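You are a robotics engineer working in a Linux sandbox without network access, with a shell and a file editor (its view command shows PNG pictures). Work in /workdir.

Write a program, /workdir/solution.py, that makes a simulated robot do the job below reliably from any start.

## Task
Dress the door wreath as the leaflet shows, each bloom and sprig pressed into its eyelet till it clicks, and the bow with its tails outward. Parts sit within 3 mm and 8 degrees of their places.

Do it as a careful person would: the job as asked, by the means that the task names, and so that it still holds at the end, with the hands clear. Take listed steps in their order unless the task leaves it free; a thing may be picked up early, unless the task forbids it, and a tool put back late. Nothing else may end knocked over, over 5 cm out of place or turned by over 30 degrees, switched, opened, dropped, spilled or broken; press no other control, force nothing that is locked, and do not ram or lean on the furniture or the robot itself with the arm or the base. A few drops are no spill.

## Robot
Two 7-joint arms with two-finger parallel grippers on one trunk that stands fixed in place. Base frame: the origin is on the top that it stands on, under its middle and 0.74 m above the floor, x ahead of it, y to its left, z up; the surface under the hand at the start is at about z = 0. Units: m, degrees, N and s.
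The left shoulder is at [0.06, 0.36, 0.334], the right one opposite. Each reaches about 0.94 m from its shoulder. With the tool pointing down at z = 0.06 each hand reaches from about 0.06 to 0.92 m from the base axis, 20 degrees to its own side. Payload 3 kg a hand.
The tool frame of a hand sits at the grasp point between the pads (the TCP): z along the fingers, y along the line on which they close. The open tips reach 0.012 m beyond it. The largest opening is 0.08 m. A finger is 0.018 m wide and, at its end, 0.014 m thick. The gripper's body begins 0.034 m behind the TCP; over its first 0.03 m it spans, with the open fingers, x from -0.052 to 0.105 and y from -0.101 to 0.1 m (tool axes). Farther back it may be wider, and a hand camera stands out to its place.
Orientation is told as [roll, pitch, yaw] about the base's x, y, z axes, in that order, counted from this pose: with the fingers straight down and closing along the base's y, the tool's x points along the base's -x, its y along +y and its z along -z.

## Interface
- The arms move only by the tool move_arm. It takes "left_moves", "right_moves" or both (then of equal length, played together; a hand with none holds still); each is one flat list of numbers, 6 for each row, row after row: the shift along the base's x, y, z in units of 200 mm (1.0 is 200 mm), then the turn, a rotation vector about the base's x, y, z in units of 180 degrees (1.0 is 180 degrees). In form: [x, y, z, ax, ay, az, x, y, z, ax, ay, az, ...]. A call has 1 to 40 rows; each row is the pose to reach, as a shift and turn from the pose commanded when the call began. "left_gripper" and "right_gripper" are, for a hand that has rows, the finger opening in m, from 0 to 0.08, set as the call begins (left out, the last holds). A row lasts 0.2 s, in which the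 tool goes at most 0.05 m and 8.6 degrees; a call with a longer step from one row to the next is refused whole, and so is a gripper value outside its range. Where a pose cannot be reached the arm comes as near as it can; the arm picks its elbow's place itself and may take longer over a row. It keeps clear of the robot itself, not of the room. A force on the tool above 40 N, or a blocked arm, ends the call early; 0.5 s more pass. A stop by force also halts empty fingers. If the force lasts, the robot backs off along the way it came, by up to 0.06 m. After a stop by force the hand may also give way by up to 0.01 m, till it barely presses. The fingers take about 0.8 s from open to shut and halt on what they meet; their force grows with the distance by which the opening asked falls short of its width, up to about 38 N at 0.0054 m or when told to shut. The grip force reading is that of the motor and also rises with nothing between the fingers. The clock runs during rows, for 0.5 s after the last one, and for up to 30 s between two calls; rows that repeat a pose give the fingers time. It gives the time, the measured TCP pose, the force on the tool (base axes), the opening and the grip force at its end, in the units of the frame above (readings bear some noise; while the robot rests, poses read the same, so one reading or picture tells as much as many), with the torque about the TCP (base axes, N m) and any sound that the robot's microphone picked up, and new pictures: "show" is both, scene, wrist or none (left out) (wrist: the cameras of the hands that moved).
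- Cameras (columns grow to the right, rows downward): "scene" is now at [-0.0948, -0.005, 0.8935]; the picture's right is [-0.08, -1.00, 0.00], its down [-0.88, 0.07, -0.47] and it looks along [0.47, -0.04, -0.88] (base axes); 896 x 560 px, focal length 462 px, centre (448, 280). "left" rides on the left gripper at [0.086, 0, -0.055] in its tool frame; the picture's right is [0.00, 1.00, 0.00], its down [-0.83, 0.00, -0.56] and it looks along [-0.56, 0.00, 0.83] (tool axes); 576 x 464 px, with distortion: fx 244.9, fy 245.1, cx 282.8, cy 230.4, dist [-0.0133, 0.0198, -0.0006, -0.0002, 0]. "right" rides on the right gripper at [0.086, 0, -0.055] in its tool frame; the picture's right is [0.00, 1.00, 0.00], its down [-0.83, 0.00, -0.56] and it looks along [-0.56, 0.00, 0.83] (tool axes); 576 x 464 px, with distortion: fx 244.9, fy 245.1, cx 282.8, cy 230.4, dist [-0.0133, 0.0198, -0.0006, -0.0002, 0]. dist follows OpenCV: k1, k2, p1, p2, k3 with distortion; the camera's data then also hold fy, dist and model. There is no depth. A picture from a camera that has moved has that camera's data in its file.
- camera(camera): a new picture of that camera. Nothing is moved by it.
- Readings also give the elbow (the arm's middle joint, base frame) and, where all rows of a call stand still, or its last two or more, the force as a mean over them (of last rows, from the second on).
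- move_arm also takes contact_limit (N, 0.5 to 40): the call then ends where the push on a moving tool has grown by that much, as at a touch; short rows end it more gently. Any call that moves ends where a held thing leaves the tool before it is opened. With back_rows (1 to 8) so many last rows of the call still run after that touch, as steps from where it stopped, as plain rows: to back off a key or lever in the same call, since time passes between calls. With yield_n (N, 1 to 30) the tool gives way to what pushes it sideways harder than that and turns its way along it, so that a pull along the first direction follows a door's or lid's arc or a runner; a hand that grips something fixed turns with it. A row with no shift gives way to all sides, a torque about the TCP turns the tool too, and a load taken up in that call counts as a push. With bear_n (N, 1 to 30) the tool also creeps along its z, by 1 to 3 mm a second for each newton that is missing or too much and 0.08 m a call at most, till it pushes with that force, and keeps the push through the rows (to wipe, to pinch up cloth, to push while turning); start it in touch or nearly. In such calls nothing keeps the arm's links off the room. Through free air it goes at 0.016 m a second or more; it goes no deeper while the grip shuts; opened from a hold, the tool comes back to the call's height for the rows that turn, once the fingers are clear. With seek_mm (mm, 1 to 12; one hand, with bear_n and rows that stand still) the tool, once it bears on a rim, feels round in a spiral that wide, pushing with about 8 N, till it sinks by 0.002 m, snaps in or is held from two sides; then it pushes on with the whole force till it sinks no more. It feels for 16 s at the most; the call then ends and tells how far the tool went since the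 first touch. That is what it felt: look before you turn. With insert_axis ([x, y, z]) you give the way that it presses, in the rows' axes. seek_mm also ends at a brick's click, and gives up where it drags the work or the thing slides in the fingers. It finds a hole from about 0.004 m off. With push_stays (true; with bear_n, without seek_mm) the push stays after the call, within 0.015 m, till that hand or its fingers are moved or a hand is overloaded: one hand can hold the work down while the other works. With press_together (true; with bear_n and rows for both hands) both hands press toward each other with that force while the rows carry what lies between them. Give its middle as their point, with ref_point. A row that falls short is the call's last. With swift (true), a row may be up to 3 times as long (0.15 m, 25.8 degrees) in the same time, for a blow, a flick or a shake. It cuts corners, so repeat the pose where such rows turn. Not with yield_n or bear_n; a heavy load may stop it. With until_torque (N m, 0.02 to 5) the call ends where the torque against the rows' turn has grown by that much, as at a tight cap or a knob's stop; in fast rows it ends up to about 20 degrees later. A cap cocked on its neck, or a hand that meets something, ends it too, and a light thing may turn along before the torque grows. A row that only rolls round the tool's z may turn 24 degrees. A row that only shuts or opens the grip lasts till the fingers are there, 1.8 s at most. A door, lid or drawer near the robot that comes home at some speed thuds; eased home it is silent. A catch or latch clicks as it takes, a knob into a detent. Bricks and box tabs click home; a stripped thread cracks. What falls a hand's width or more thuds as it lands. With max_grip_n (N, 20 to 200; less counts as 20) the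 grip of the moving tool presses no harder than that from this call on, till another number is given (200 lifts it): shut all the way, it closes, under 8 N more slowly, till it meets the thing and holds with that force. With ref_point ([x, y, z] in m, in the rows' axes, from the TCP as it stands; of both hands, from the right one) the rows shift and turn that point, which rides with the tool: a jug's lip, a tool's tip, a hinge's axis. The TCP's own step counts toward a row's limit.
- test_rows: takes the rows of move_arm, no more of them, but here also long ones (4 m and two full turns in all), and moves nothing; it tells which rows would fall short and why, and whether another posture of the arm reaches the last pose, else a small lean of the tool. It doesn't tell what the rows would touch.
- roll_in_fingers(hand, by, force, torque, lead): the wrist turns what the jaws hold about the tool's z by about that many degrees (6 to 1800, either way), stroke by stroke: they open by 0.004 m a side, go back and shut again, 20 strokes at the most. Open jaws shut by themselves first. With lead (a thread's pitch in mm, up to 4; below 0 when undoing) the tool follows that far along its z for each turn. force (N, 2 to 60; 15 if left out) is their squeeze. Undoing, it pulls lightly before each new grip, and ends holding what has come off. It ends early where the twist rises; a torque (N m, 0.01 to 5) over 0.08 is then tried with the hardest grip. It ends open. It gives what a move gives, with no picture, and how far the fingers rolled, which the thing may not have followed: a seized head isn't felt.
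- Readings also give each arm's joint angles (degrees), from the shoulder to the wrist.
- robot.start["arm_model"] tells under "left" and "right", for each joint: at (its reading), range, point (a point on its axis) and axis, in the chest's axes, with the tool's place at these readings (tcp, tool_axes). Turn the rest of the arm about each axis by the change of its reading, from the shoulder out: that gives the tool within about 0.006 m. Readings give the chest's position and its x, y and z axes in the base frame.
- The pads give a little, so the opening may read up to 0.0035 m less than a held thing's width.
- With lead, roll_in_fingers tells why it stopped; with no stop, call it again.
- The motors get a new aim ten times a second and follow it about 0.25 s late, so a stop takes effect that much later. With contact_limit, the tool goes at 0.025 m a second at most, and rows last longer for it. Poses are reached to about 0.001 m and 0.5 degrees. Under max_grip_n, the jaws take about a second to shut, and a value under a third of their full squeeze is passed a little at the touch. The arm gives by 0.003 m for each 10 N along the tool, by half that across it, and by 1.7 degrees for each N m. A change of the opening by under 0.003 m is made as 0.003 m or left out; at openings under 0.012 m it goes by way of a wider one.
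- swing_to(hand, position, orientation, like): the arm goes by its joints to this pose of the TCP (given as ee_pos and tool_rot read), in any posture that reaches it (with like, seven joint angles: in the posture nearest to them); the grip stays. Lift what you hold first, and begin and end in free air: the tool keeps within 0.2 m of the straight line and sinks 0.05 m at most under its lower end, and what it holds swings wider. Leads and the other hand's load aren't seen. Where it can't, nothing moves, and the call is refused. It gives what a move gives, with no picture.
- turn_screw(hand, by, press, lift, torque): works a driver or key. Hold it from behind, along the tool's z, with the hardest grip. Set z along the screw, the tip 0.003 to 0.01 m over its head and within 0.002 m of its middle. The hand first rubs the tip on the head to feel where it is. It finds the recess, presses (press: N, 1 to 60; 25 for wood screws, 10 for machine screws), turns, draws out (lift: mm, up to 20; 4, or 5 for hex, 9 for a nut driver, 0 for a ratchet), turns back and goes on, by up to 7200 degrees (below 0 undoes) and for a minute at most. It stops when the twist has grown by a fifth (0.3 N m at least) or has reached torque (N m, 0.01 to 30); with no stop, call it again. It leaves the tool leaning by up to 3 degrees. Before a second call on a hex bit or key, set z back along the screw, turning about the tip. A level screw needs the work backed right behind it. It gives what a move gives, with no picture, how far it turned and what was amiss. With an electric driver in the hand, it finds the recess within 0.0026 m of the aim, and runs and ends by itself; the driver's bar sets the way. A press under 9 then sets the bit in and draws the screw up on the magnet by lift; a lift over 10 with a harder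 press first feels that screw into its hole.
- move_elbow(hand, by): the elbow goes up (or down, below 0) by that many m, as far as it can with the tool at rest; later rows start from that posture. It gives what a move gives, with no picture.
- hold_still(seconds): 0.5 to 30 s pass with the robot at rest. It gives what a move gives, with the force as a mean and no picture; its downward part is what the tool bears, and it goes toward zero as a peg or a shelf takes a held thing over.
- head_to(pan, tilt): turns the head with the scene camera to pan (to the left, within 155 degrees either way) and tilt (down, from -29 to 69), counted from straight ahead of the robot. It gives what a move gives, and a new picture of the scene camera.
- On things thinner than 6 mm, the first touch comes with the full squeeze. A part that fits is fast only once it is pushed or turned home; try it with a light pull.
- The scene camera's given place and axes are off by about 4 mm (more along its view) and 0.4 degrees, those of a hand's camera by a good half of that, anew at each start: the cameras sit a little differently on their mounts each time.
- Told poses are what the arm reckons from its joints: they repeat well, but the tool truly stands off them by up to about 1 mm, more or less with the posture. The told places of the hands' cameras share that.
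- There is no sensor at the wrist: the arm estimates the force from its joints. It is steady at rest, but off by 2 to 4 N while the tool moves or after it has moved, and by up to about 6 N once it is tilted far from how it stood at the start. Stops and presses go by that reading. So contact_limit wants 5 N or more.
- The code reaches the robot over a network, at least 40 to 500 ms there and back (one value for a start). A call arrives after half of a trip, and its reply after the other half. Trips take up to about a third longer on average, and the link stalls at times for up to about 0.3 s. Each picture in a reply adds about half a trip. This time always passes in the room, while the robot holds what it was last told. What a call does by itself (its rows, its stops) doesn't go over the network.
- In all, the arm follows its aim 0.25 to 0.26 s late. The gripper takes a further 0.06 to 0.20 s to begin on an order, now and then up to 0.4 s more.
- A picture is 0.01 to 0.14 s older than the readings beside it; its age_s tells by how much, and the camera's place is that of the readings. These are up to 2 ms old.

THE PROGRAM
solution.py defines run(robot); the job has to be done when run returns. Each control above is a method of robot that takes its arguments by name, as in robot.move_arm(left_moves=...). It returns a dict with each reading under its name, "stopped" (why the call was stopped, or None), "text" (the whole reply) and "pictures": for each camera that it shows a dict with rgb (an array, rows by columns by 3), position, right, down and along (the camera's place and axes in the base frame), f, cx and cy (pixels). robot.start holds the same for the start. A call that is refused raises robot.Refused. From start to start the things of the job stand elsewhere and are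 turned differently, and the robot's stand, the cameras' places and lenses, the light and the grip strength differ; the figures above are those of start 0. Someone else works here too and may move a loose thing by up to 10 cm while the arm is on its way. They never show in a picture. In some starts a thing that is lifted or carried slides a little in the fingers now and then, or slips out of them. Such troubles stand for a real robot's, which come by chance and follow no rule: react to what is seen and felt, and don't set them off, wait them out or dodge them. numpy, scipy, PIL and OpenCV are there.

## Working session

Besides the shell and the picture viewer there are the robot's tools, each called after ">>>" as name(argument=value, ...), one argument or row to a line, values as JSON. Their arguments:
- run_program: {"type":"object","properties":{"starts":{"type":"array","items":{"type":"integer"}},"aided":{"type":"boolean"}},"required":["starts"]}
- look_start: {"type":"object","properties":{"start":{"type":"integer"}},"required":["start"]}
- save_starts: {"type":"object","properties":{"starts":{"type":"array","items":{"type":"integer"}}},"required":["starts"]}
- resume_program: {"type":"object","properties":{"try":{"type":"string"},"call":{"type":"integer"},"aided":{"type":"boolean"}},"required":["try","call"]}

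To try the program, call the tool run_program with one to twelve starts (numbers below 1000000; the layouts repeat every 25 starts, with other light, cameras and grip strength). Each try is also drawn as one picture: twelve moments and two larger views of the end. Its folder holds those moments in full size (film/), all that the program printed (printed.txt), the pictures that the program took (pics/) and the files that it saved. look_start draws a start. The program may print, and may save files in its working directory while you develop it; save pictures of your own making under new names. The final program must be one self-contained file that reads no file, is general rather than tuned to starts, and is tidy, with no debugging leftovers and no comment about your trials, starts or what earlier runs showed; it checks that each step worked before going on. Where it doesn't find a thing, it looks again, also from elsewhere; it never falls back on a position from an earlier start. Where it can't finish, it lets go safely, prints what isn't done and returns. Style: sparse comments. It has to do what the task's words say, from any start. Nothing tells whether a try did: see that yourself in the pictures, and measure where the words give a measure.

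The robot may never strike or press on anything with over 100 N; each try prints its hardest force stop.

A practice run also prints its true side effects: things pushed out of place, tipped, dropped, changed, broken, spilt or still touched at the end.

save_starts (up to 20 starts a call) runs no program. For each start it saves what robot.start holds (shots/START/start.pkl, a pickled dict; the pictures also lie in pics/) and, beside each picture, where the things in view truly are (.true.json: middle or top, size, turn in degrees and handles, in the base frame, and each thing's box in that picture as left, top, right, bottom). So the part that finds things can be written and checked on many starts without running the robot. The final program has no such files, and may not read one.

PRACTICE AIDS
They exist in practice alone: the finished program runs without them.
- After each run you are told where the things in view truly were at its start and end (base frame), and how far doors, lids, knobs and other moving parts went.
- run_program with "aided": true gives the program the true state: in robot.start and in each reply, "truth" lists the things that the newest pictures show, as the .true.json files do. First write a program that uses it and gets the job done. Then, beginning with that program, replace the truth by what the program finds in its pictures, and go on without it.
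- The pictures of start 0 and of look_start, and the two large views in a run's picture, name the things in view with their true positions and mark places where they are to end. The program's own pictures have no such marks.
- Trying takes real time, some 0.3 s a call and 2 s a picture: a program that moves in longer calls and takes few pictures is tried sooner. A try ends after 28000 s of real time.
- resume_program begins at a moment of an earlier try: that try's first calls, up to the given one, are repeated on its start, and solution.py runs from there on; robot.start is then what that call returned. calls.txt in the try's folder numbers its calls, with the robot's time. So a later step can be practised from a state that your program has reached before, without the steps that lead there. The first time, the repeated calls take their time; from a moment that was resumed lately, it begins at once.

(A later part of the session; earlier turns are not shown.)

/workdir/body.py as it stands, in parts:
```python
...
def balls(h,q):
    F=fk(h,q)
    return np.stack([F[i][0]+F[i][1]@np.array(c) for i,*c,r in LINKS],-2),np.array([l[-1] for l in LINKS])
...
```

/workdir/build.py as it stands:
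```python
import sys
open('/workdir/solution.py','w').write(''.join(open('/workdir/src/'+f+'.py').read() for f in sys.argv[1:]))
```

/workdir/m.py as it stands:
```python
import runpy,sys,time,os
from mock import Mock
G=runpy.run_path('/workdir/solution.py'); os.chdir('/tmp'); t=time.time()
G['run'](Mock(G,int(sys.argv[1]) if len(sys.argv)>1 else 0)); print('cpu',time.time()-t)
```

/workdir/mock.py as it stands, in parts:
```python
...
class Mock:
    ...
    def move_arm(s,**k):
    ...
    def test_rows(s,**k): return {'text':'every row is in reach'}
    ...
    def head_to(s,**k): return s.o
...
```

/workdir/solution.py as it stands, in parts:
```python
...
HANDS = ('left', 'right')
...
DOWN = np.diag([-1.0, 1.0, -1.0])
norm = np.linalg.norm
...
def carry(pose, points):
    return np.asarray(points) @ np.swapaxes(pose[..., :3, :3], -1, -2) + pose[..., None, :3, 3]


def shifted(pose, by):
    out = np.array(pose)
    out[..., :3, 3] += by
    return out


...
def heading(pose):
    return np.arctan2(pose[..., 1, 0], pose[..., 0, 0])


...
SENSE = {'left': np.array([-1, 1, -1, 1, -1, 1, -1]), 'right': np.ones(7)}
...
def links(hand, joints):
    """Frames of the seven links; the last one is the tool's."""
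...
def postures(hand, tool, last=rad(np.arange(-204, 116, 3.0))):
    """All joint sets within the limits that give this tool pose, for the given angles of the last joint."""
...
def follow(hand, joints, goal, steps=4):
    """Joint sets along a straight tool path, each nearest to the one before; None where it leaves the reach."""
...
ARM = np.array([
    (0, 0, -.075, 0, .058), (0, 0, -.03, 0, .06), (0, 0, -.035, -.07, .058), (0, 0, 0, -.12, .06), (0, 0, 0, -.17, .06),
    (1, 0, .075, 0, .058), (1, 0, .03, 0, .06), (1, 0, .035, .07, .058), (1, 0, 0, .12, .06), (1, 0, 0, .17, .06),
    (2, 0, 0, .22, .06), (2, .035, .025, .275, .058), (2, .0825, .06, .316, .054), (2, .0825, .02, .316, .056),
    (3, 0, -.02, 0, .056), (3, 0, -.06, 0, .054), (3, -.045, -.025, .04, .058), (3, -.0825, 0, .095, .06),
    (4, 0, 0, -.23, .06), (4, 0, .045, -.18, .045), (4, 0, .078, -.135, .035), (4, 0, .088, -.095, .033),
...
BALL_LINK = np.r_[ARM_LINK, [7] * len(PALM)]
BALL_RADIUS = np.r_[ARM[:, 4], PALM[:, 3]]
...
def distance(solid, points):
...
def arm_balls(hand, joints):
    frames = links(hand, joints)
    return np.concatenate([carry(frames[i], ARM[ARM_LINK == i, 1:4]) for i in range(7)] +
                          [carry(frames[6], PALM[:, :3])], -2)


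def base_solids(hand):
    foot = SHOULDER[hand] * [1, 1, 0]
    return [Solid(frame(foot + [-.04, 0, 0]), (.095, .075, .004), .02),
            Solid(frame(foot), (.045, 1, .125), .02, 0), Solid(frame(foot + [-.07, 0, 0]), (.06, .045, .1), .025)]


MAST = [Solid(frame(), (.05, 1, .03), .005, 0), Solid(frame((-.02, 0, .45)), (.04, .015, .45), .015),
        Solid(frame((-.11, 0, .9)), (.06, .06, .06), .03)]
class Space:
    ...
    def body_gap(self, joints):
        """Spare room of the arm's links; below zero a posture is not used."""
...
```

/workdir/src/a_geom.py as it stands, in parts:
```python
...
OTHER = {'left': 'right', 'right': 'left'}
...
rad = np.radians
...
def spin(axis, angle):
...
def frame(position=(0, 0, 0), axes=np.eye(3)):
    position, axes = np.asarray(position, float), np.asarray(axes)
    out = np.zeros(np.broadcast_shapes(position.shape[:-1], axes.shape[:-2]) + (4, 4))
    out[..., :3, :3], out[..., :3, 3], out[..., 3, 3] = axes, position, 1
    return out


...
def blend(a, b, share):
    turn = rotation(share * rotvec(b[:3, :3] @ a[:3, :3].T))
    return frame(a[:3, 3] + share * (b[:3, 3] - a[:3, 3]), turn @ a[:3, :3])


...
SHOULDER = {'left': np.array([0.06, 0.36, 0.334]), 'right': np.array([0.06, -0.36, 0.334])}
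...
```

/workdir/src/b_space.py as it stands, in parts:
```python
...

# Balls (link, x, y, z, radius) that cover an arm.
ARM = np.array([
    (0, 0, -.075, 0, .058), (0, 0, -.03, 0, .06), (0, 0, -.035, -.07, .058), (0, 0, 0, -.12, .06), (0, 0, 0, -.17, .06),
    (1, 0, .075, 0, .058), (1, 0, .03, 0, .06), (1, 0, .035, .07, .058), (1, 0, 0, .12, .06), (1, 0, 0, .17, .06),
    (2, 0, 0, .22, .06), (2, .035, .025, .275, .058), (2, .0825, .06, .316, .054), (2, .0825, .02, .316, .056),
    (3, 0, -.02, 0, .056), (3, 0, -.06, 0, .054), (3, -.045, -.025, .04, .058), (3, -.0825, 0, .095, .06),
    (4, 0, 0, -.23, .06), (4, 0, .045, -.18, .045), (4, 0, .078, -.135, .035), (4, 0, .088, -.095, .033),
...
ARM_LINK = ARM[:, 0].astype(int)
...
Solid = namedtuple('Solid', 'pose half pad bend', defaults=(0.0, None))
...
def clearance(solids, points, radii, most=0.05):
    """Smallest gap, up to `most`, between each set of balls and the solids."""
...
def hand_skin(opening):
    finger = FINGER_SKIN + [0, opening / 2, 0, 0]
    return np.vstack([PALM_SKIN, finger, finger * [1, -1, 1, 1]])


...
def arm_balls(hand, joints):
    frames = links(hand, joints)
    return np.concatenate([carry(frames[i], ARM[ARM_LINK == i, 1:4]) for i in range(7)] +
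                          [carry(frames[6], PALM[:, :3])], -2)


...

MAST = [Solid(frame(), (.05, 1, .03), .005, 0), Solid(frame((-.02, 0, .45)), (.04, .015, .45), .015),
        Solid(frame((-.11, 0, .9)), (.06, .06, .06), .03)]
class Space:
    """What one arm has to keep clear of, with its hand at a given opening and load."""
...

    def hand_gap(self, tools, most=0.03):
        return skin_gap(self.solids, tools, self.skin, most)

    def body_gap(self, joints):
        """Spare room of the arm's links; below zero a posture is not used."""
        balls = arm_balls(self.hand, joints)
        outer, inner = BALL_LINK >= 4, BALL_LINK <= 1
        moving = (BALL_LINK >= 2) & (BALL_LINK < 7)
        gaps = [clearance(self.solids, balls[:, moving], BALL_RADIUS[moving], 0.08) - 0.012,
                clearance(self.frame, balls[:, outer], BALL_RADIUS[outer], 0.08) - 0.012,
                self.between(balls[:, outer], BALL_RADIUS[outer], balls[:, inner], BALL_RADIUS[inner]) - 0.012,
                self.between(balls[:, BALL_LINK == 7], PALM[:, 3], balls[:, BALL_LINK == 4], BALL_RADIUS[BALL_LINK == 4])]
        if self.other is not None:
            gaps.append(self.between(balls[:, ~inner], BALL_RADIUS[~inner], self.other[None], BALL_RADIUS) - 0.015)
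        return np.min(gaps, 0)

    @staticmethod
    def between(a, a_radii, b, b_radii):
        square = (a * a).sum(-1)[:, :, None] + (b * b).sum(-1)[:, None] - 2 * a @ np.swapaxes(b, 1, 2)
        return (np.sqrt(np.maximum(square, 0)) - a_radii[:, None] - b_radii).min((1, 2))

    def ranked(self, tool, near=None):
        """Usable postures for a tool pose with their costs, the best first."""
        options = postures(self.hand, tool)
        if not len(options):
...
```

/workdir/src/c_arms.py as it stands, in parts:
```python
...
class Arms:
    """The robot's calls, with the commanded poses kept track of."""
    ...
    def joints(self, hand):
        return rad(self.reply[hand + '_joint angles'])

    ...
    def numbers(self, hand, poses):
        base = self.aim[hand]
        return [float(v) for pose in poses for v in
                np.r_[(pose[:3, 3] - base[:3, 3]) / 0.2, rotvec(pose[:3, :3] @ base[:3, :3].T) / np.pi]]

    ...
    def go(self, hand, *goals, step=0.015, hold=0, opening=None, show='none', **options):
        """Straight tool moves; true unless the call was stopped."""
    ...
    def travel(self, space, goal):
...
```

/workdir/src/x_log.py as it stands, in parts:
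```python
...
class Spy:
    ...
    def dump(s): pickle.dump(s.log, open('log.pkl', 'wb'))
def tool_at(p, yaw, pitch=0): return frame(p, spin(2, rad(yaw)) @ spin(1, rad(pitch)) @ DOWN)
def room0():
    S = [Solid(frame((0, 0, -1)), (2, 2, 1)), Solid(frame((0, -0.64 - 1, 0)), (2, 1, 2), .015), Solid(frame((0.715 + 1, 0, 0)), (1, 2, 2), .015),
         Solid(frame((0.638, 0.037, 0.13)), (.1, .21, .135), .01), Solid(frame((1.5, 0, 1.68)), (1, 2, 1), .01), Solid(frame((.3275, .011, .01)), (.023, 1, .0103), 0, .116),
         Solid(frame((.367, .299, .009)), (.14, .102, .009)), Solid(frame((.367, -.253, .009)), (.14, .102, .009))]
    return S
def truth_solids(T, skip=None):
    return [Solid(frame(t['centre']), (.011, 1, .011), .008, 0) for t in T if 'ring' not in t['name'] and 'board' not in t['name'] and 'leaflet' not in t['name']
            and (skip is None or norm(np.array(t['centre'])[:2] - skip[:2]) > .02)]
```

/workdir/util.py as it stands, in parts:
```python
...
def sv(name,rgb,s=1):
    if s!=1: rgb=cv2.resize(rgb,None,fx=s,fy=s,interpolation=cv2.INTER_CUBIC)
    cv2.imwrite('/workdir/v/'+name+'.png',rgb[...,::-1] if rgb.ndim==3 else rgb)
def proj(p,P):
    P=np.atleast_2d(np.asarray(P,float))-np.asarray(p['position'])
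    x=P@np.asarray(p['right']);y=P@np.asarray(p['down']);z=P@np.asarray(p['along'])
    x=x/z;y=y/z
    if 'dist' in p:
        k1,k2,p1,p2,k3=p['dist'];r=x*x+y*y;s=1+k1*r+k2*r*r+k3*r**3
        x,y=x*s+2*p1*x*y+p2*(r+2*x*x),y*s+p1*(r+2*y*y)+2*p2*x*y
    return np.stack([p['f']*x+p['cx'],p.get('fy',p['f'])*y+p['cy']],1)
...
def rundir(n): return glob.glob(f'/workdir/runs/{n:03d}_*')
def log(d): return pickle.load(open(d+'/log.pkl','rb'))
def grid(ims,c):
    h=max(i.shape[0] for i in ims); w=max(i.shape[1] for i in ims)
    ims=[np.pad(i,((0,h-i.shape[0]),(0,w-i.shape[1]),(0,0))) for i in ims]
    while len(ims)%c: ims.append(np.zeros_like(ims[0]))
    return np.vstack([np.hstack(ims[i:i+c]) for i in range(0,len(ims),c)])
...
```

>>> run_program(
  starts=[0],
  aided=true,
)

```text
start 0: the program ran to its end; ended at 94 s after 55 calls; force stops 0; side effects: none; picture: runs/014_start0/film.png
truly, at the start (base frame, m): wreath ring middle [0.337, 0.011, 0.01], turned -91.0 degrees; leaf sprig middle [0.342, 0.468, 0.018], turned -111.0 degrees; wreath rose middle [0.259, -0.181, 0.027], turned -90.0 degrees; pompom flower middle [0.33, -0.325, 0.025], turned -90.0 degrees; wreath rose middle [0.259, 0.227, 0.027], turned -90.0 degrees; leaf sprig middle [0.403, 0.299, 0.025], turned -90.0 degrees; wreath rose middle [0.33, -0.253, 0.027], turned -90.0 degrees; pompom flower middle [0.259, 0.299, 0.025], turned -90.0 degrees; wreath rose middle [0.403, 0.371, 0.027], turned -90.0 degrees; leaf sprig middle [0.264, -0.423, 0.018], turned -143.0 degrees; wreath rose middle [0.161, 0.269, 0.021], turned 74.0 degrees; pompom flower middle [0.331, 0.227, 0.025], turned -90.0 degrees; wreath rose middle [0.186, -0.301, 0.021], turned 152.0 degrees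; leaf sprig middle [0.402, -0.254, 0.025], turned -90.0 degrees; wreath rose middle [0.331, 0.299, 0.027], turned -90.0 degrees; pompom flower middle [0.176, -0.225, 0.019], turned 13.0 degrees
truly, at the end (base frame, m): wreath ring middle [0.337, 0.011, 0.01], turned -91.0 degrees; leaf sprig middle [0.342, 0.468, 0.018], turned -111.0 degrees; wreath rose middle [0.259, -0.181, 0.027], turned -90.0 degrees; pompom flower middle [0.33, -0.325, 0.025], turned -90.0 degrees; wreath rose middle [0.259, 0.227, 0.027], turned -90.0 degrees; leaf sprig middle [0.403, 0.299, 0.025], turned -90.0 degrees; wreath rose middle [0.33, -0.253, 0.027], turned -90.0 degrees; pompom flower middle [0.259, 0.299, 0.025], turned -90.0 degrees; wreath rose middle [0.403, 0.371, 0.027], turned -90.0 degrees; leaf sprig middle [0.264, -0.423, 0.018], turned -143.0 degrees; wreath rose middle [0.161, 0.269, 0.021], turned 74.0 degrees; pompom flower middle [0.331, 0.227, 0.025], turned -90.0 degrees; wreath rose middle [0.186, -0.301, 0.021], turned 152.0 degrees; leaf sprig middle [0.402, -0.254, 0.025], turned -90.0 degrees; wreath rose middle [0.331, 0.299, 0.027], turned -90.0 degrees; pompom flower middle [0.176, -0.225, 0.019], turned 13.0 degrees
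-32.   16. -189.] [  48.   46.   29.  109.  -32.   15. -189.] gap [ 7.  9. 11. 13. 14.] 15.0
   #24 REFUSED swing_to it found no way there; nothing moved [  46.   43.   31.  111.  -32.   16. -189.]
   #26 REFUSED swing_to it found no way there; nothing moved [  46.   43.   31.  111.  -32.   16. -189.]
   #28 REFUSED swing_to it found no way there; nothing moved [  46.   43.   31.  111.  -32.   16. -189.]
the left arm refused its way
try -15 [69. 47.  7. 86. 14. 58. 51.] [69. 48.  8. 87. 14. 56. 51.] gap [3. 3. 3. 4. 4.] 16.0
   #30 REFUSED swing_to it found no way there; nothing moved [69. 47.  7. 86. 14. 58. 51.]
   #32 REFUSED swing_to it found no way there; nothing moved [69. 47.  7. 86. 14. 58. 51.]
   #34 REFUSED swing_to it found no way there; nothing moved [69. 47.  7. 86. 14. 58. 51.]
the left arm refused its way
idle 64.0 [  0. -53.  -0. 130.   0. 103.   0.] e [-0.8  0.2 -0.3] 0.2 [-0.4 -2.5  0.1]
== left [0.161 0.269 0.031] 40
try -15 [-85.  78.  74. 168. -67.  92.  63.] [-86.  77.  70. 169. -71.  90.  63.] gap [14. 17. 20. 23. 26.] 25.0
   #39 REFUSED swing_to it found no way there; nothing moved [-85.  78.  74. 168. -67.  92.  63.]
   #40 REFUSED swing_to it found no way there; nothing moved [-56.  44.  67. 156. -43.  99.  44.]
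   #42 REFUSED swing_to it found no way there; nothing moved [-85.  78.  74. 168. -67.  92.  63.]
the left arm refused its way
try -75 [-52.  66.  80. 168. -70.  97.  36.] [-53.  67.  76. 169. -74.  96.  36.] gap [17. 19. 22. 24. 27.] 28.0
   #43 REFUSED swing_to it found no way there; nothing moved [-52.  66.  80. 168. -70.  97.  36.]
   #44 REFUSED swing_to it found no way there; nothing moved [-54.  65.  80. 165. -71.  97.  38.]
   #45 REFUSED swing_to it found no way there; nothing moved [-55.  59.  73. 164. -59.  96.  34.]
the left arm refused its way
idle 77.2 [ -0. -53.   0. 130.   0. 103.   0.] e [-0.1 -0.2  0.3] 0.2 [ 1.6 -0.9  0.5]
== right [ 0.264 -0.423  0.031] 0
try -150 [-60.  10.  53. 160. 149. -16.  -7.] [-44.  12.  41. 162. 137. -12.   9.] gap [59. 60. 61. 59. 55.] 30.0
there in 2 82.7 [-60.  10.  54. 161. 148. -16.  -5.] e [-0.4  0.6 -0.5] 0.2 [ 0.4 -0.1 -0.1]
True
down 84.5 [-44.  12.  41. 162. 137. -12.   9.] e [-0.3  0.  -0.1] 0.2 [ 0.8 -0.7  0.7]
still 86.6 [-44.  12.  41. 162. 137. -12.   9.] e [-0.3  0.1 -0.1] 0.1 [ 0.8 -0.7  0.7]
up 88.3 [-60.  10.  54. 161. 148. -16.  -5.] e [ 0.  -0.  -0.2] 0.2 [ 0.9 -0.2  0.3]
idle 93.6 [ -4. -53.   2. 130.   2. 103.  -3.] e [-0.5 -0.4 -0. ] 0.2 [0.3 0.2 1. ]
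```

```bash
cd /workdir && head -24 runs/014_start0/printed.txt; cat > t.py <<'E'
from util import *
import runpy
G=runpy.run_path('solution.py'); globals().update(G)
L=log(rundir(14)[0]);ims=[]
for t,o in L:
    if 'scene' in o['pictures']:
        p=o['pictures']['scene'];im=p['rgb'].copy()
        for h in HANDS:
            C=arm_balls(h,np.radians(o[h+'_joint angles']));uv=proj(p,C);z=(C-p['position'])@p['along']
            for u,zz,rr in zip(uv,z,BALL_RADIUS):
                if zz>0.1: cv2.circle(im,tuple(int(v) for v in u),int(p['f']*rr/zz),(255,0,0),1)
        ims.append(cv2.resize(im,None,fx=.7,fy=.7,interpolation=cv2.INTER_AREA))
sv('a',grid(ims,2))
E
python t.py
```

```text
idle 2.8 [  0. -53.   0. 130.   0. 103.   0.] e [-0.1  0.  -0.3] 0.3 [-0.2 -1.6 -1.8]
idle 6.7 [ -4. -53.   2. 130.   2. 103.  -3.] e [-0.1 -0.4 -0.1] 0.3 [0.4 0.7 0.2]
== right [ 0.176 -0.225  0.031] 0
try -105 [  6.   5.  51. 165. 161. -12.   1.] [ 30.   8.  34. 167. 145.  -8.  24.] gap [54. 45. 37. 29. 20.] 30.0
there in 2 13.9 [  5.   5.  53. 165. 161. -12.   2.] e [-0.7 -0.2  0.5] 0.2 [-0.1 -0.1  0. ]
True
down 15.8 [ 29.   8.  36. 167. 143.  -8.  27.] e [-0.5  0.4  0.6] 0.1 [ 0.2 -1.   0.2]
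still 17.8 [ 29.   8.  36. 167. 143.  -8.  27.] e [-0.5  0.4  0.6] 0.1 [ 0.2 -1.1  0.3]
up 19.5 [  4.   5.  54. 165. 160. -12.   3.] e [-0.1 -0.3  0. ] 0.1 [ 0.6 -0.5 -0.5]
idle 25.2 [ -4. -53.   2. 130.   2. 103.  -3.] e [-0.7 -0.3  0.4] 0.1 [0.6 0.  0.4]
== right [ 0.186 -0.301  0.031] 40
try 15 [124.  40. -83. 169.  50.  70. -33.] [121.  37. -77. 170.  53.  65. -33.] gap [13. 13. 12. 11. 10.] 23.0
there in 2 30.7 [124.  38. -83. 169.  49.  68. -32.] e [-0.2 -0.1 -0. ] 0.1 [ 1.1 -0.9 -0.2]
True
down 32.6 [120.  37. -77. 170.  52.  65. -33.] e [-0.1  0.3  0.4] 0.1 [ 1.9 -0.8  0.7]
still 34.7 [120.  37. -77. 170.  52.  65. -33.] e [0.  0.3 0.4] 0.1 [ 1.9 -0.7  0.6]
up 36.4 [123.  37. -83. 169.  48.  68. -32.] e [-0.2 -0.   0.2] 0.1 [ 0.4 -0.1  0.9]
idle 41.9 [ -4. -53.   2. 130.   2. 103.  -3.] e [-0.3 -0.5  0.1] 0.2 [ 0.3 -0.1  0.3]
== left [ 0.186 -0.301  0.031] 20
try 75 [  46.   43.   31.  111.  -32.   16. -189.] [  48.   46.   29.  109.  -32.   15. -189.] gap [ 7.  9. 11. 13. 14.] 15.0
   #24 REFUSED swing_to it found no way there; nothing moved [  46.   43.   31.  111.  -32.   16. -189.]
   #26 REFUSED swing_to it found no way there; nothing moved [  46.   43.   31.  111.  -32.   16. -189.]
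   #28 REFUSED swing_to it found no way there; nothing moved [  46.   43.   31.  111.  -32.   16. -189.]
the left arm refused its way
```

View /workdir/v/a.png

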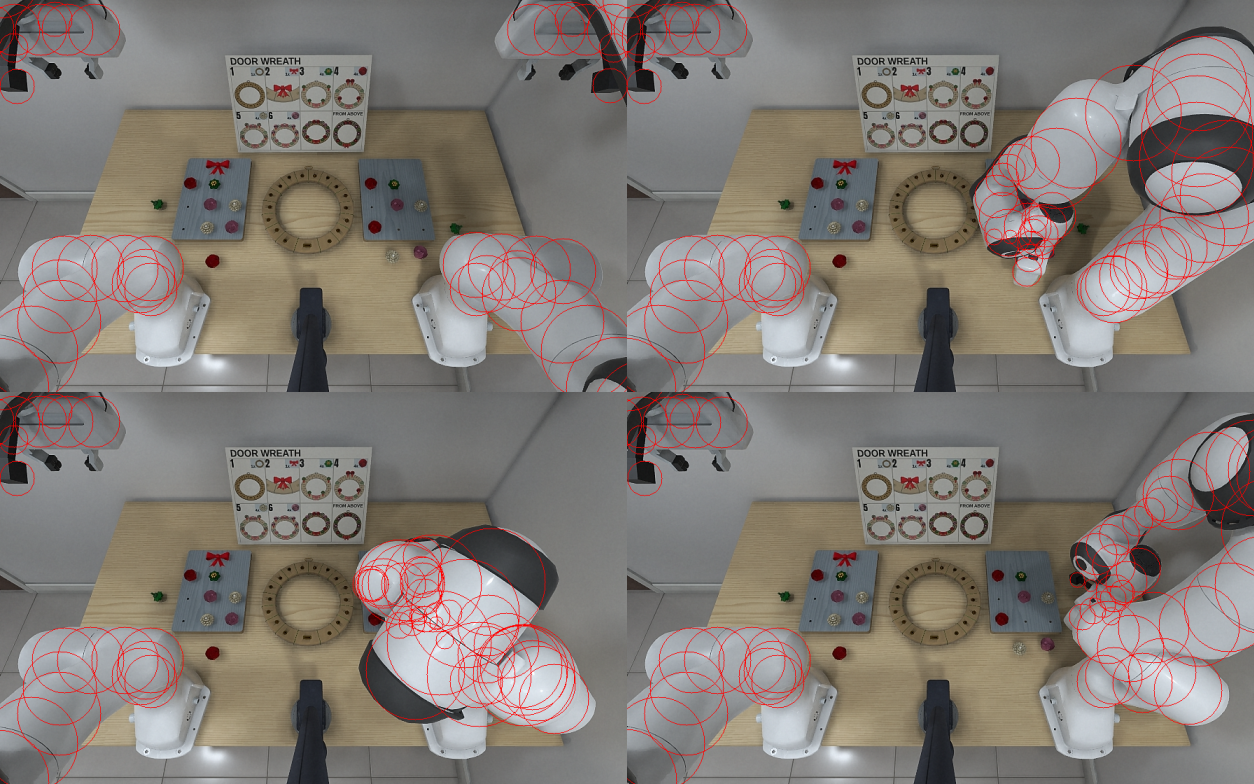

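```bash
cd /workdir && cat > src/x_exp.py <<'E'
def run(robot):
    r = Spy(robot); A = Arms(r); T = robot.start.get('truth', []); r.loud = False
    def sp(h, skip=None): return Space(h, room0() + truth_solids(T, skip), A.joints(OTHER[h]), hand_skin(0.05))
    def idle(h):
        s = sp(h); A.travel(s, s.ranked(tool_at([0.3, SHOULDER[h][1], 0.55], 0))[0][0])
    for h in HANDS:
        A.go(h, tool_at([.38, A.aim[h][1, 3], .34], 0), opening=0.05, step=.04)
        idle(h)
    rng = np.random.default_rng(0); out = []
    for h in HANDS:
        sg = 1 if h == 'left' else -1
        plans = []
        for yaw in (0, 90, -90, 180):
            plans.append(([.33, -sg * .2, .11], yaw, 0, SHOULDER[OTHER[h]]))
            plans.append(([.22, 0, .11], yaw, 0, np.zeros(3)))
        for yaw in (0, -sg * 40, sg * 40):
            plans.append(([.06 + .3 * np.cos(rad(yaw)), sg * .36 + .3 * np.sin(rad(yaw)), .1], yaw, 40, SHOULDER[h]))
            plans.append(([.06 + .3 * np.cos(rad(yaw)), sg * .36 + .3 * np.sin(rad(yaw)), .1], yaw, 55, SHOULDER[h]))
        plans.append(([.33, -sg * .2, .11], -sg * 0, 30, SHOULDER[OTHER[h]]))
        plans.append(([.3, -sg * .15, .11], sg * 90, 30, SHOULDER[OTHER[h]]))
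        for P, yaw, pitch, to in plans:
            s = sp(h); G = tool_at(P, yaw, pitch); Q = s.ranked(G, A.joints(h))[0]
            if not len(Q): continue
            try: A.travel(s, Q[0])
            except Setback as x: print(x); continue
            for k in range(7):
                end = np.r_[to[:2] + rng.normal(size=2) * 0.05, rng.uniform(0.03, 0.1)]
                goal = frame(end, spin(2, rng.normal() * 0.3) @ G[:3, :3])
                rows = [blend(G, goal, (i + 1) / 40) for i in range(40)]
                o = r.test_rows(**{h + '_moves': A.numbers(h, rows)})
                out.append((h, A.joints(h), A.joints(OTHER[h]), rows, o['text']))
        idle(h)
    pickle.dump(out, open('probe.pkl', 'wb'))
    for o in out[:4]: print(o[-1])
E
python build.py a_geom b_space c_arms x_log x_exp && python m.py | tail -1
```

```text
cpu 24.84467053413391
```

>>> run_program(
  starts=[0],
)

```text
start 0: the program ran to its end; ended at 165 s after 240 calls; force stops 0; side effects: none; picture: runs/015_start0/film.png
truly, at the start (base frame, m): wreath ring middle [0.337, 0.011, 0.01], turned -91.0 degrees; leaf sprig middle [0.342, 0.468, 0.018], turned -111.0 degrees; wreath rose middle [0.259, -0.181, 0.027], turned -90.0 degrees; pompom flower middle [0.33, -0.325, 0.025], turned -90.0 degrees; wreath rose middle [0.259, 0.227, 0.027], turned -90.0 degrees; leaf sprig middle [0.403, 0.299, 0.025], turned -90.0 degrees; wreath rose middle [0.33, -0.253, 0.027], turned -90.0 degrees; pompom flower middle [0.259, 0.299, 0.025], turned -90.0 degrees; wreath rose middle [0.403, 0.371, 0.027], turned -90.0 degrees; leaf sprig middle [0.264, -0.423, 0.018], turned -143.0 degrees; wreath rose middle [0.161, 0.269, 0.021], turned 74.0 degrees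; pompom flower middle [0.331, 0.227, 0.025], turned -90.0 degrees; wreath rose middle [0.186, -0.301, 0.021], turned 152.0 degrees; leaf sprig middle [0.402, -0.254, 0.025], turned -90.0 degrees; wreath rose middle [0.331, 0.299, 0.027], turned -90.0 degrees; pompom flower middle [0.176, -0.225, 0.019], turned 13.0 degrees
truly, at the end (base frame, m): wreath ring middle [0.337, 0.011, 0.01], turned -91.0 degrees; leaf sprig middle [0.342, 0.468, 0.018], turned -111.0 degrees; wreath rose middle [0.259, -0.181, 0.027], turned -90.0 degrees; pompom flower middle [0.33, -0.325, 0.025], turned -90.0 degrees; wreath rose middle [0.259, 0.227, 0.027], turned -90.0 degrees; leaf sprig middle [0.403, 0.299, 0.025], turned -90.0 degrees; wreath rose middle [0.33, -0.253, 0.027], turned -90.0 degrees; pompom flower middle [0.259, 0.299, 0.025], turned -90.0 degrees; wreath rose middle [0.403, 0.371, 0.027], turned -90.0 degrees; leaf sprig middle [0.264, -0.423, 0.018], turned -143.0 degrees; wreath rose middle [0.161, 0.269, 0.021], turned 74.0 degrees; pompom flower middle [0.331, 0.227, 0.025], turned -90.0 degrees; wreath rose middle [0.186, -0.301, 0.021], turned 152.0 degrees; leaf sprig middle [0.402, -0.254, 0.025], turned -90.0 degrees; wreath rose middle [0.331, 0.299, 0.027], turned -90.0 degrees; pompom flower middle [0.176, -0.225, 0.019], turned 13.0 degrees
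   #46 posture off [ 67.   2.  -1. 157.   0.  21. -24.] [-5. -0.  5.  0. -0. -0. -0.]
no clear way for the left arm
no clear way for the left arm
   #150 posture off [ 67.   2.  -1. 157.   0.  21. -24.] [-5. -0.  5.  0. -1. -0.  0.]
left hand would fall short: row 16, 17, 18, 19, 20, 21, 22, 23, 24, 25, 26, 27, 28, 29, 30, 31, 32, 33, 34, 35, 36, 37, 38, 39, 40 (row 16: the arm would meet the other arm; short by 0.008 m and 0.0 degrees; no clear posture reaches the last pose from here)
left hand would fall short: row 16, 17, 18, 19, 20, 21, 22, 23, 24, 25, 26, 27, 28, 29, 30, 31, 32, 33, 34, 35, 36, 37, 38, 39, 40 (row 16: the arm would meet the robot's body; short by 0.008 m and 0.0 degrees; no clear posture reaches the last pose from here)
left hand would fall short: row 14, 15, 16, 17, 18, 19, 20, 21, 22, 23, 24, 25, 26, 27, 28, 29, 30, 31, 32, 33, 34, 35, 36, 37, 38, 39, 40 (row 14: the arm would meet the robot's body; short by 0.008 m and 0.0 degrees; no clear posture reaches the last pose from here)
left hand would fall short: row 14, 15, 16, 17, 18, 19, 20, 21, 22, 23, 24, 25, 26, 27, 28, 29, 30, 31, 32, 33, 34, 35, 36, 37, 38, 39, 40 (row 14: the arm would meet the robot's body; short by 0.011 m and 0.0 degrees; no clear posture reaches the last pose from here)
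```

```bash
cd /workdir && cat > t.py <<'E'
import runpy,pickle,re
G=runpy.run_path('solution.py'); globals().update(G)
D=pickle.load(open('runs/015_start0/probe.pkl','rb'))
def gaps(h,q,qo):
    B=arm_balls(h,q);O=arm_balls(OTHER[h],qo);k=BALL_LINK;R=BALL_RADIUS
    T=links(h,q)[6];S=hand_skin(0.05);P=carry(T,S[:,:3])
    out={}
    def mn(name,d,i):
        out[name]=(d.min(),i[np.unravel_index(d.argmin(),d.shape)[0]])
    m=k>=3;idx=np.arange(len(k))
    for name,sol in(('mast',MAST),('obase',base_solids(OTHER[h])),('base',base_solids(h))):
        mn(name,np.stack([distance(s,B[m])-R[m] for s in sol],1),idx[m])
        mn(name+'S',np.stack([distance(s,P)-S[:,3] for s in sol],1),100+np.arange(len(P)))
    mn('other',norm(B[m][:,None]-O,axis=-1)-R[m][:,None]-R,idx[m])
    m=k>=4;mn('own',norm(B[m][:,None]-B[k<=1],axis=-1)-R[m][:,None]-R[k<=1],idx[m])
    return out
res=[];seen=None
for h,q,qo,rows,text in D:
    m=re.search(r'\(row (\d+): ([^;]*);',text)
    if not m: continue
    n=int(m.group(1));why=m.group(2)
    qs=[q]
    for r in rows[:n]:
        p=follow(h,qs[-1],r,1)
        if p is None: break
        qs.append(p[-1])
    if len(qs)<n+1 or n<2: res.append((why,None));continue
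    g0,g1=gaps(h,qs[-2],qo),gaps(h,qs[-1],qo)
    res.append((why,h,qs[-2],qs[-1],qo))
    if 'joint' in why: continue
    ks=sorted(g1,key=lambda k:g1[k][0])[:3]
    print(h[0],why[18:30],np.round(rows[n-1][:3,3],2),np.round(np.degrees(heading(rows[n-1]@frame(axes=DOWN)))),' '.join(f'{k}[{g1[k][1]}] {g0[k][0]*1e3:.0f}>{g1[k][0]*1e3:.0f}' for k in ks)) if len(res)%2 else None
import collections;print(collections.Counter((r[0],r[1] is None) for r in res))
pickle.dump(res,open('probe_res.pkl','wb'))
E
python t.py
```

```text
l  the other a [ 0.22 -0.27  0.08] 1.0 obase[35] 39>32 obaseS[183] 39>32 mast[15] 36>34
l  the robot's [ 0.22 -0.28  0.1 ] 0.0 other[35] 35>26 mast[15] 32>30 obase[35] 40>31
l  the other a [ 0.23 -0.26  0.09] 6.0 mast[16] 14>9 obase[35] 41>33 obaseS[183] 41>33
l  the robot's [ 0.19 -0.3   0.1 ] -10.0 mast[16] -18>-21 other[35] 11>6 obase[35] 20>16
l  the robot's [0.11 0.01 0.09] 3.0 mast[35] -31>-37 mastS[183] -31>-37 own[18] 84>84
l  the robot's [0.11 0.02 0.08] 3.0 mast[35] -33>-39 mastS[183] -33>-39 own[18] 83>83
l  the robot's [ 0.23 -0.28  0.08] 87.0 obaseS[165] 34>25 obase[34] 45>36 other[34] 45>36
l  the robot's [ 0.25 -0.29  0.1 ] 94.0 obaseS[138] 39>31 other[34] 45>37 obase[34] 49>41
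l  the robot's [ 0.25 -0.3   0.1 ] 97.0 obaseS[138] 38>32 other[34] 42>35 obase[34] 49>43
l  the robot's [ 0.09 -0.03  0.09] 96.0 mast[34] -28>-29 mastS[182] -28>-29 own[18] 99>100
l  the robot's [ 0.03 -0.05  0.09] 101.0 mast[28] -37>-43 mastS[173] -30>-31 own[18] 108>109
l  the robot's [0.1  0.01 0.09] 93.0 mast[34] -29>-35 mastS[182] -29>-35 own[24] 83>81
l  the other a [ 0.24 -0.27  0.1 ] -85.0 obaseS[100] 45>37 mast[15] 42>40 other[30] 51>43
l  the other a [ 0.24 -0.28  0.1 ] -95.0 mast[15] 40>36 obaseS[100] 45>37 other[30] 50>42
l  the robot's [ 0.22 -0.25  0.09] -82.0 mast[16] 25>19 obaseS[139] 38>30 other[30] 46>37
l  the robot's [0.1  0.02 0.09] -87.0 mast[30] -30>-38 mastS[178] -30>-38 own[18] 81>80
l  the robot's [ 0.11 -0.    0.09] -84.0 mast[30] -22>-30 mastS[178] -22>-30 own[18] 90>90
l  the robot's [ 0.07 -0.05  0.06] -91.0 mast[30] -18>-16 mastS[178] -18>-16 own[18] 110>110
l  the robot's [ 0.1  -0.01  0.1 ] -90.0 mast[30] -31>-37 mastS[178] -31>-37 own[18] 91>90
l  the robot's [ 0.2  -0.29  0.1 ] -176.0 other[26] 34>29 obaseS[173] 42>35 obase[37] 46>39
l  the robot's [ 0.19 -0.26  0.1 ] 173.0 other[26] 32>23 obaseS[151] 42>33 obase[34] 47>37
l  the other a [ 0.18 -0.25  0.09] 176.0 other[26] 26>18 obaseS[151] 33>26 obase[34] 41>33
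l  the robot's [0.06 0.02 0.07] 176.0 mast[37] -24>-30 mastS[175] -19>-26 own[18] 81>81
l  the robot's [0.17 0.36 0.06] -10.0 own[35] 33>26 baseS[219] 37>30 base[35] 41>34
l  the robot's [0.17 0.42 0.08] -4.0 baseS[222] 41>33 own[35] 53>47 base[35] 66>61
l  the robot's [0.17 0.35 0.09] -8.0 own[35] 34>26 baseS[219] 39>31 base[35] 59>53
l  the robot's [0.14 0.27 0.06] -35.0 own[35] 38>31 baseS[207] 37>32 base[35] 46>39
l  the robot's [0.16 0.31 0.06] -43.0 baseS[210] 26>22 own[35] 38>32 base[35] 44>37
l  the robot's [0.14 0.28 0.07] -41.0 own[35] 40>32 baseS[197] 43>37 base[35] 53>45
l  the robot's [0.12 0.26 0.08] -43.0 baseS[197] 42>36 own[35] 42>36 base[35] 56>52
l  the robot's [0.16 0.4  0.06] 28.0 own[35] 26>20 baseS[197] 31>26 base[35] 37>31
l  the robot's [0.16 0.42 0.06] 55.0 baseS[188] 25>21 own[35] 37>29 base[35] 44>37
l  the robot's [0.13 0.46 0.09] 22.0 baseS[222] 31>25 own[35] 41>35 base[30] 66>59
l  the robot's [0.14 0.43 0.09] 43.0 own[35] 28>19 baseS[197] 35>27 base[35] 57>51
r  the robot's [0.23 0.27 0.09] -8.0 other[23] 13>8 obase[35] 40>32 obaseS[183] 40>32
r  the other a [0.2  0.3  0.11] 6.0 other[23] -11>-20 obase[35] 23>16 obaseS[183] 23>16
r  the other a [0.24 0.28 0.09] -18.0 other[23] 11>5 obase[35] 34>25 obaseS[183] 34>25
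r  the robot's [ 0.06 -0.01  0.04] 22.0 mast[36] -21>-21 mastS[184] -21>-21 own[18] 89>89
r  the robot's [ 0.11 -0.    0.08] -6.0 mast[35] -32>-39 mastS[183] -32>-39 own[18] 89>88
r  the robot's [0.23 0.27 0.08] 89.0 other[23] 21>16 obaseS[151] 33>25 obase[34] 43>35
r  the robot's [0.23 0.27 0.09] 78.0 other[23] 26>19 obaseS[112] 37>29 obase[34] 45>36
r  the robot's [0.21 0.26 0.09] 88.0 other[23] 18>14 obaseS[151] 34>26 obase[34] 44>36
r  the robot's [0.02 0.06 0.07] 86.0 mast[24] -53>-54 mastS[184] -28>-33 own[18] 115>116
r  the robot's [0.1  0.   0.09] 80.0 mast[34] -29>-35 mastS[182] -29>-35 own[18] 90>90
r  the robot's [0.11 0.   0.08] 85.0 mast[34] -24>-30 mastS[182] -24>-30 own[18] 91>91
r  the robot's [0.19 0.25 0.09] -88.0 other[26] 36>27 obaseS[153] 33>27 obase[30] 41>34
r  the robot's [0.22 0.26 0.09] -91.0 obaseS[153] 38>31 other[30] 46>39 obase[30] 49>41
r  the robot's [0.21 0.25 0.09] -94.0 obaseS[153] 39>30 other[23] 44>39 obase[30] 50>41
r  the robot's [0.23 0.3  0.09] -76.0 other[23] 28>23 obaseS[153] 32>26 obase[30] 42>37
r  the robot's [ 0.11 -0.01  0.08] -86.0 mast[30] -27>-32 mastS[178] -27>-32 own[22] 45>44
r  the robot's [0.08 0.01 0.08] -108.0 mast[30] -31>-31 mastS[178] -31>-31 own[21] 76>77
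r  the robot's [ 0.11 -0.02  0.08] -86.0 mast[30] -27>-31 mastS[178] -27>-31 own[22] 43>41
r  the robot's [0.17 0.24 0.07] 177.0 other[26] 25>18 obaseS[139] 32>25 obase[30] 38>31
r  the robot's [0.2  0.29 0.07] -176.0 other[23] 9>4 obase[30] 42>35 obaseS[178] 42>35
r  the robot's [0.2  0.27 0.1 ] -167.0 other[23] -2>-5 obaseS[139] 39>33 obase[30] 45>39
r  the robot's [0.19 0.27 0.1 ] -176.0 other[23] -23>-26 mast[17] 6>1 obaseS[139] 38>33
r  the robot's [0.06 0.02 0.07] 175.0 mast[37] -23>-29 mastS[173] -19>-25 own[18] 96>97
r  the robot's [0.07 0.03 0.06] -170.0 mast[23] -41>-41 mastS[174] -14>-19 own[18] 102>103
r  the robot's [ 0.15 -0.43  0.06] -14.0 baseS[200] 35>28 own[35] 38>33 base[35] 47>42
r  the robot's [ 0.18 -0.34  0.07] -16.0 baseS[222] 38>29 own[35] 45>37 base[35] 58>51
r  the robot's [ 0.16 -0.3   0.08] 36.0 own[35] 35>30 baseS[197] 39>33 base[35] 53>48
r  the robot's [ 0.14 -0.28  0.07] 36.0 own[35] 39>32 baseS[219] 42>35 base[35] 53>47
r  the robot's [ 0.14 -0.28  0.07] 51.0 own[35] 39>33 baseS[185] 39>36 base[35] 52>46
r  the robot's [0.18 0.3  0.1 ] 11.0 other[23] 16>11 obaseS[200] 40>34 obase[34] 52>47
r  the other a [0.16 0.29 0.1 ] -3.0 other[35] 12>4 obaseS[200] 39>31 obase[35] 44>39
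r  the other a [0.17 0.3  0.08] -15.0 other[35] 8>-3 obase[35] 27>20 obaseS[183] 27>20
r  the robot's [0.17 0.29 0.07] 6.0 other[22] 9>2 obase[35] 27>21 obaseS[183] 27>21
r  the robot's [0.21 0.29 0.08] -84.0 other[23] -9>-15 obaseS[126] 39>29 obase[30] 51>41
r  the other a [0.21 0.28 0.08] -92.0 other[23] -15>-18 mast[17] 22>20 obaseS[126] 36>30
r  the other a [0.17 0.24 0.1 ] -97.0 other[23] -11>-12 mast[18] 7>-5 obaseS[126] 52>43
Counter({("the arm would meet the robot's body", False): 116, ("the arm would meet the robot's body", True): 51, ('the arm would meet the other arm', False): 22, ('joint 4 at its end (1 is at the shoulder)', True): 1})
```

```bash
cd /workdir && cat > t.py <<'E'
from util import *
import runpy
G=runpy.run_path('solution.py'); globals().update(G)
L=log(sorted(rundir(13))[0]);ims=[]
for t,o in L[:3]:
        p=o['pictures']['scene'];im=p['rgb'].copy()
        for h in HANDS:
            F=links(h,np.radians(o[h+'_joint angles']))
            for sg,col in((1,(255,0,0)),(-1,(0,200,0))):
              for i,x,y,z,r in ARM:
                if i not in(4,) and sg<0: continue
                C=carry(F[int(i)],[[x,sg*y,z]]);u=proj(p,C)[0];zz=((C-p['position'])@p['along'])[0]
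                if zz>0.1 and abs(u).max()<3000: cv2.circle(im,tuple(int(v) for v in u),int(p['f']*r/zz),col,1)
        ims.append(im[260:])
sv('a',grid(ims,1))
E
python t.py
```

```text
(no output)
```

View /workdir/v/a.png

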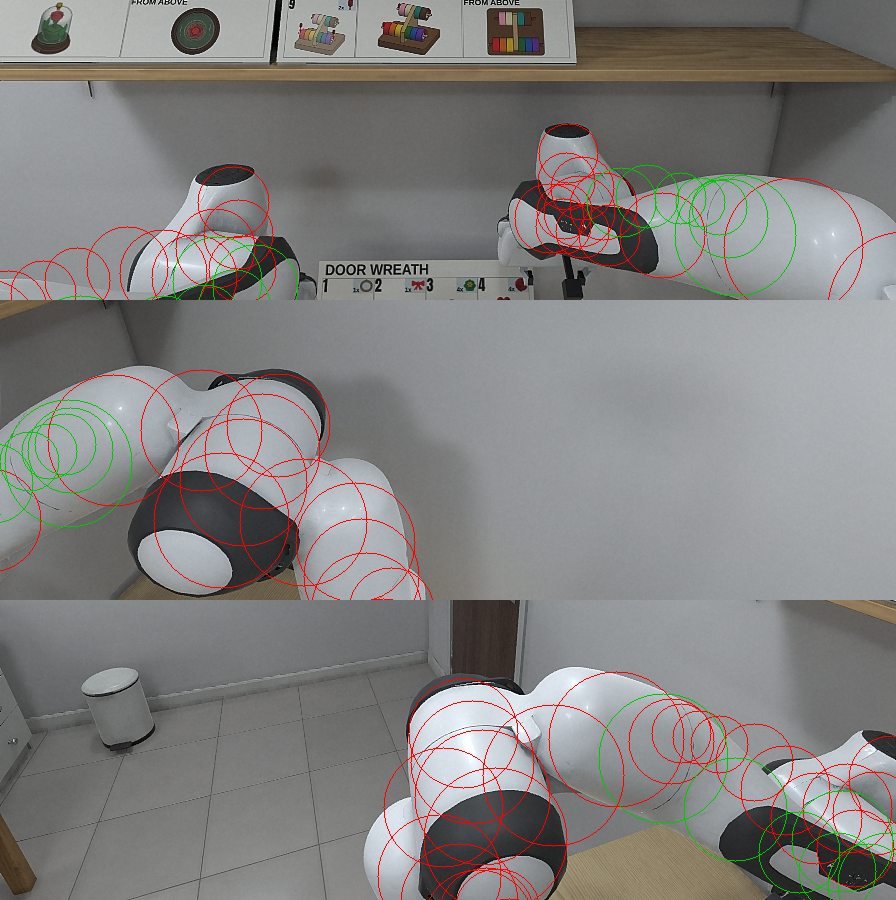

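```bash
cd /workdir && python - <<'E'
s=open('src/b_space.py').read()
s=s.replace("(0, 0, -.075, 0, .058)","(0, 0, -.08, 0, .06)").replace("(1, 0, .075, 0, .058)","(1, 0, .08, 0, .06)")
s=s.replace("(2, .0825, .06, .316, .054)","(2, .0825, .063, .316, .06)").replace("(3, 0, -.06, 0, .054)","(3, 0, -.063, 0, .06)")
s=s.replace("# Balls (link, x, y, z, radius) that cover an arm.","# Balls (link, x, y, z, radius) that cover the right arm; the left one is its mirror image.")
s=s.replace("""    return np.concatenate([carry(frames[i], ARM[ARM_LINK == i, 1:4]) for i in range(7)] +""","""    centres = ARM[:, 1:4] * [1, SENSE[hand][0], 1]
    return np.concatenate([carry(frames[i], centres[ARM_LINK == i]) for i in range(7)] +""")
a=s.index("MAST = [");b=s.index("    def hand_gap")
s=s[:a]+'''MAST = [Solid(frame(), (.05, 1, .015), .005, 0), Solid(frame((-.06, 0, .45)), (.02, .012, .45), .01),
        Solid(frame((-.11, 0, .9)), (.06, .06, .06), .03)]
ROBOT = MAST + base_solids('left') + base_solids('right')
OWN_MARGIN = 0.034


class Space:
    """What one arm has to keep clear of, with its hand at a given opening and load."""

    def __init__(self, hand, solids, other_joints, skin):
        self.hand, self.skin, self.solids = hand, skin, solids + ROBOT
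        self.other = arm_balls(OTHER[hand], other_joints)

'''+s[b:]
a=s.index("        balls = arm_balls(self.hand, joints)");b=s.index("    @staticmethod")
s=s[:a]+'''        balls = arm_balls(self.hand, joints)
        outer, inner, moving = BALL_LINK >= 4, BALL_LINK <= 1, (BALL_LINK >= 2) & (BALL_LINK < 7)
        palm, forearm = BALL_LINK == 7, BALL_LINK == 4
        return np.min([
            clearance(self.solids, balls[:, moving], BALL_RADIUS[moving], 0.08) - 0.012,
            clearance(ROBOT, balls[:, BALL_LINK >= 3], BALL_RADIUS[BALL_LINK >= 3], 0.1) - OWN_MARGIN,
            self.between(balls[:, outer], BALL_RADIUS[outer], balls[:, inner], BALL_RADIUS[inner]) - OWN_MARGIN + 0.004,
            self.between(balls[:, ~inner], BALL_RADIUS[~inner], self.other[None], BALL_RADIUS) - OWN_MARGIN + 0.004,
            self.between(balls[:, palm], BALL_RADIUS[palm], balls[:, forearm], BALL_RADIUS[forearm])], 0)

'''+s[b:]
open('src/b_space.py','w').write(s)
E
cat > src/x_exp.py <<'E'
def run(robot):
    r = Spy(robot); A = Arms(r); T = robot.start.get('truth') or TRUTH
    c = np.array([t for t in T if 'ring' in t['name']][0]['centre'])
    S = [Solid(frame((0, 0, -1)), (2, 2, 1.05)), Solid(frame((0, c[1] - 0.64 - 1, 0)), (2, 1, 2), .015), Solid(frame((c[0] + .37 + 1, 0, 0)), (1, 2, 2), .015),
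         Solid(frame((c[0] + .30, c[1] + .035, 0.13)), (.125, .24, .135), .01), Solid(frame((c[0] + 1.15, 0, 1.68)), (1, 2, 1), .01)]
    def sp(h): return Space(h, S, A.joints(OTHER[h]), hand_skin(0.06))
    def idle(h):
        s = sp(h); A.travel(s, s.ranked(tool_at([0.33, SHOULDER[h][1], 0.5], 0, 25))[0][0])
    for h in HANDS:
        A.go(h, tool_at([.38, np.clip(A.aim[h][1, 3], -.36, .5), .34], 0), opening=0.06, step=.04)
        idle(h)
    r.tag = 'head'; r.head_to(pan=0, tilt=65)
    r.tag = 'survey'; A.reply = r.move_arm(left_moves=[0.] * 6, right_moves=[0.] * 6, show='wrist')
    seen = {}
    for o in (robot.start, r.log[0][1], A.reply):
        for t in o.get('truth', T): seen[tuple(t['centre'])] = t
    P = [t for t in seen.values() if not any(k in t['name'] for k in ('ring', 'board', 'leaflet'))]
    loose = [t for t in P if t['tilt'] > 1 or 'bow' in t['name']]
    rng = np.random.default_rng(int(c[0] * 1e3))
    rest = [t for t in P if t not in loose]
    loose += [rest[i] for i in rng.choice(len(rest), 2, replace=False)]
    loose.sort(key=lambda t: -t['centre'][1]); cur = None
    for t in loose:
        p = np.array(t['centre']); used = []
        for k in range(3):
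            opts = []
            for h in HANDS:
                s = sp(h)
                if h != cur and cur: s.other = arm_balls(cur, rad([0, -40, 0, 130, 0, 110, 0]))
                for yaw in range(-180, 180, 30):
                    if any(abs((yaw - u + 180) % 360 - 180) < 70 for u in used): continue
                    for pitch, dist in ((0, .18), (-15, .2), (20, .2), (0, .25)):
                        G = tool_at([0, 0, 0], yaw, pitch); G = shifted(G, p - G[:3, :3] @ (np.array([.0856, 0, -.0548]) + dist * np.array([-.5, 0, .866])))
                        if s.hand_gap(G) < 0.02: continue
                        Q, cc = s.ranked(G, A.joints(h))
                        if len(Q): opts.append((cc[0] + (h != cur) * .6 + (pitch != 0) * .2 + dist * 3, h, yaw, Q[0], G)); break
            if not opts: break
            _, h, yaw, q, G = min(opts, key=lambda o: o[0]); used.append(yaw)
            try:
                if cur and cur != h: idle(cur)
                cur = h; A.travel(sp(h), q); r.tag = ('view', t); A.go(h, show='wrist')
            except Setback as x: print(x)
    if cur: idle(cur)
    r.tag = 'mast'; s = sp('left'); A.travel(s, s.ranked(tool_at([0.2, 0.15, 0.3], -140, -35))[0][0]); A.go('left', show='wrist')
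    r.dump()
import json, os
TRUTH = json.load(open('/workdir/shots/0/pics/000_scene.true.json'))['things'] if os.path.exists('/workdir/mock.py') and os.getcwd() == '/tmp' else None
E
cat > m.py <<'E'
import runpy,sys,time,os
from mock import Mock
os.chdir('/tmp');G=runpy.run_path('/workdir/solution.py'); t=time.time()
G['run'](Mock(G,int(sys.argv[1]) if len(sys.argv)>1 else 0)); print('cpu',time.time()-t)
E
python build.py a_geom b_space c_arms x_log x_exp && python m.py | tail -5
```

```text
Traceback (most recent call last):
  File "/workdir/m.py", line 4, in <module>
    G['run'](Mock(G,int(sys.argv[1]) if len(sys.argv)>1 else 0)); print('cpu',time.time()-t)
    ~~~~~~~~^^^^^^^^^^^^^^^^^^^^^^^^^^^^^^^^^^^^^^^^^^^^^^^^^^^^
  File "/workdir/solution.py", line 434, in run
    idle(h)
    ~~~~^^^
  File "/workdir/solution.py", line 431, in idle
    s = sp(h); A.travel(s, s.ranked(tool_at([0.33, SHOULDER[h][1], 0.5], 0, 25))[0][0])
                           ~~~~~~~~~~~~~~~~~~~~~~~~~~~~~~~~~~~~~~~~~~~~~~~~~~~~~~~~^^^
IndexError: index 0 is out of bounds for axis 0 with size 0
```

```bash
cd /workdir && cat > t.py <<'E'
import runpy,pickle,re
G=runpy.run_path('solution.py'); globals().update(G)
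for pitch in (0,15,25):
  T=tool_at([0.33,.36,.5],0,pitch);Q=postures('left',T);print(len(Q))
  if len(Q):
    i=(Q[:,2]**2).argmin();print(np.degrees(Q[i]));s=Space('left',[],rad([0,-40,0,130,0,110,0]),hand_skin(.06));print(s.body_gap(Q[i:i+1]))
    B=arm_balls('left',Q[i]);print((norm(B[BALL_LINK==7][:,None]-B[BALL_LINK==4],axis=-1)-BALL_RADIUS[BALL_LINK==7][:,None]-BALL_RADIUS[BALL_LINK==4]).min())
E
python t.py
```

```text
97
[ -0.     -51.2473  -0.     136.9779  -0.      94.2694   0.    ]
[0.0611]
0.0611411453358555
117
[ -0.     -40.5122  -0.     128.6574  -0.     106.8548   0.    ]
[0.0611]
0.06114114533585558
121
[ -0.     -33.6411  -0.     123.7135  -0.     114.9276   0.    ]
[0.0611]
0.06114114533585555
```

```bash
cd /workdir && sed -i 's/tool_at(\[0.33, SHOULDER\[h\]\[1\], 0.5\], 0, 25)/tool_at([0.27, SHOULDER[h][1], 0.5], 0, 15)/' src/x_exp.py && python build.py a_geom b_space c_arms x_log x_exp && python m.py | tail -5
```

```text
no clear way for the right arm
no clear way for the right arm
cpu 29.993956089019775
```

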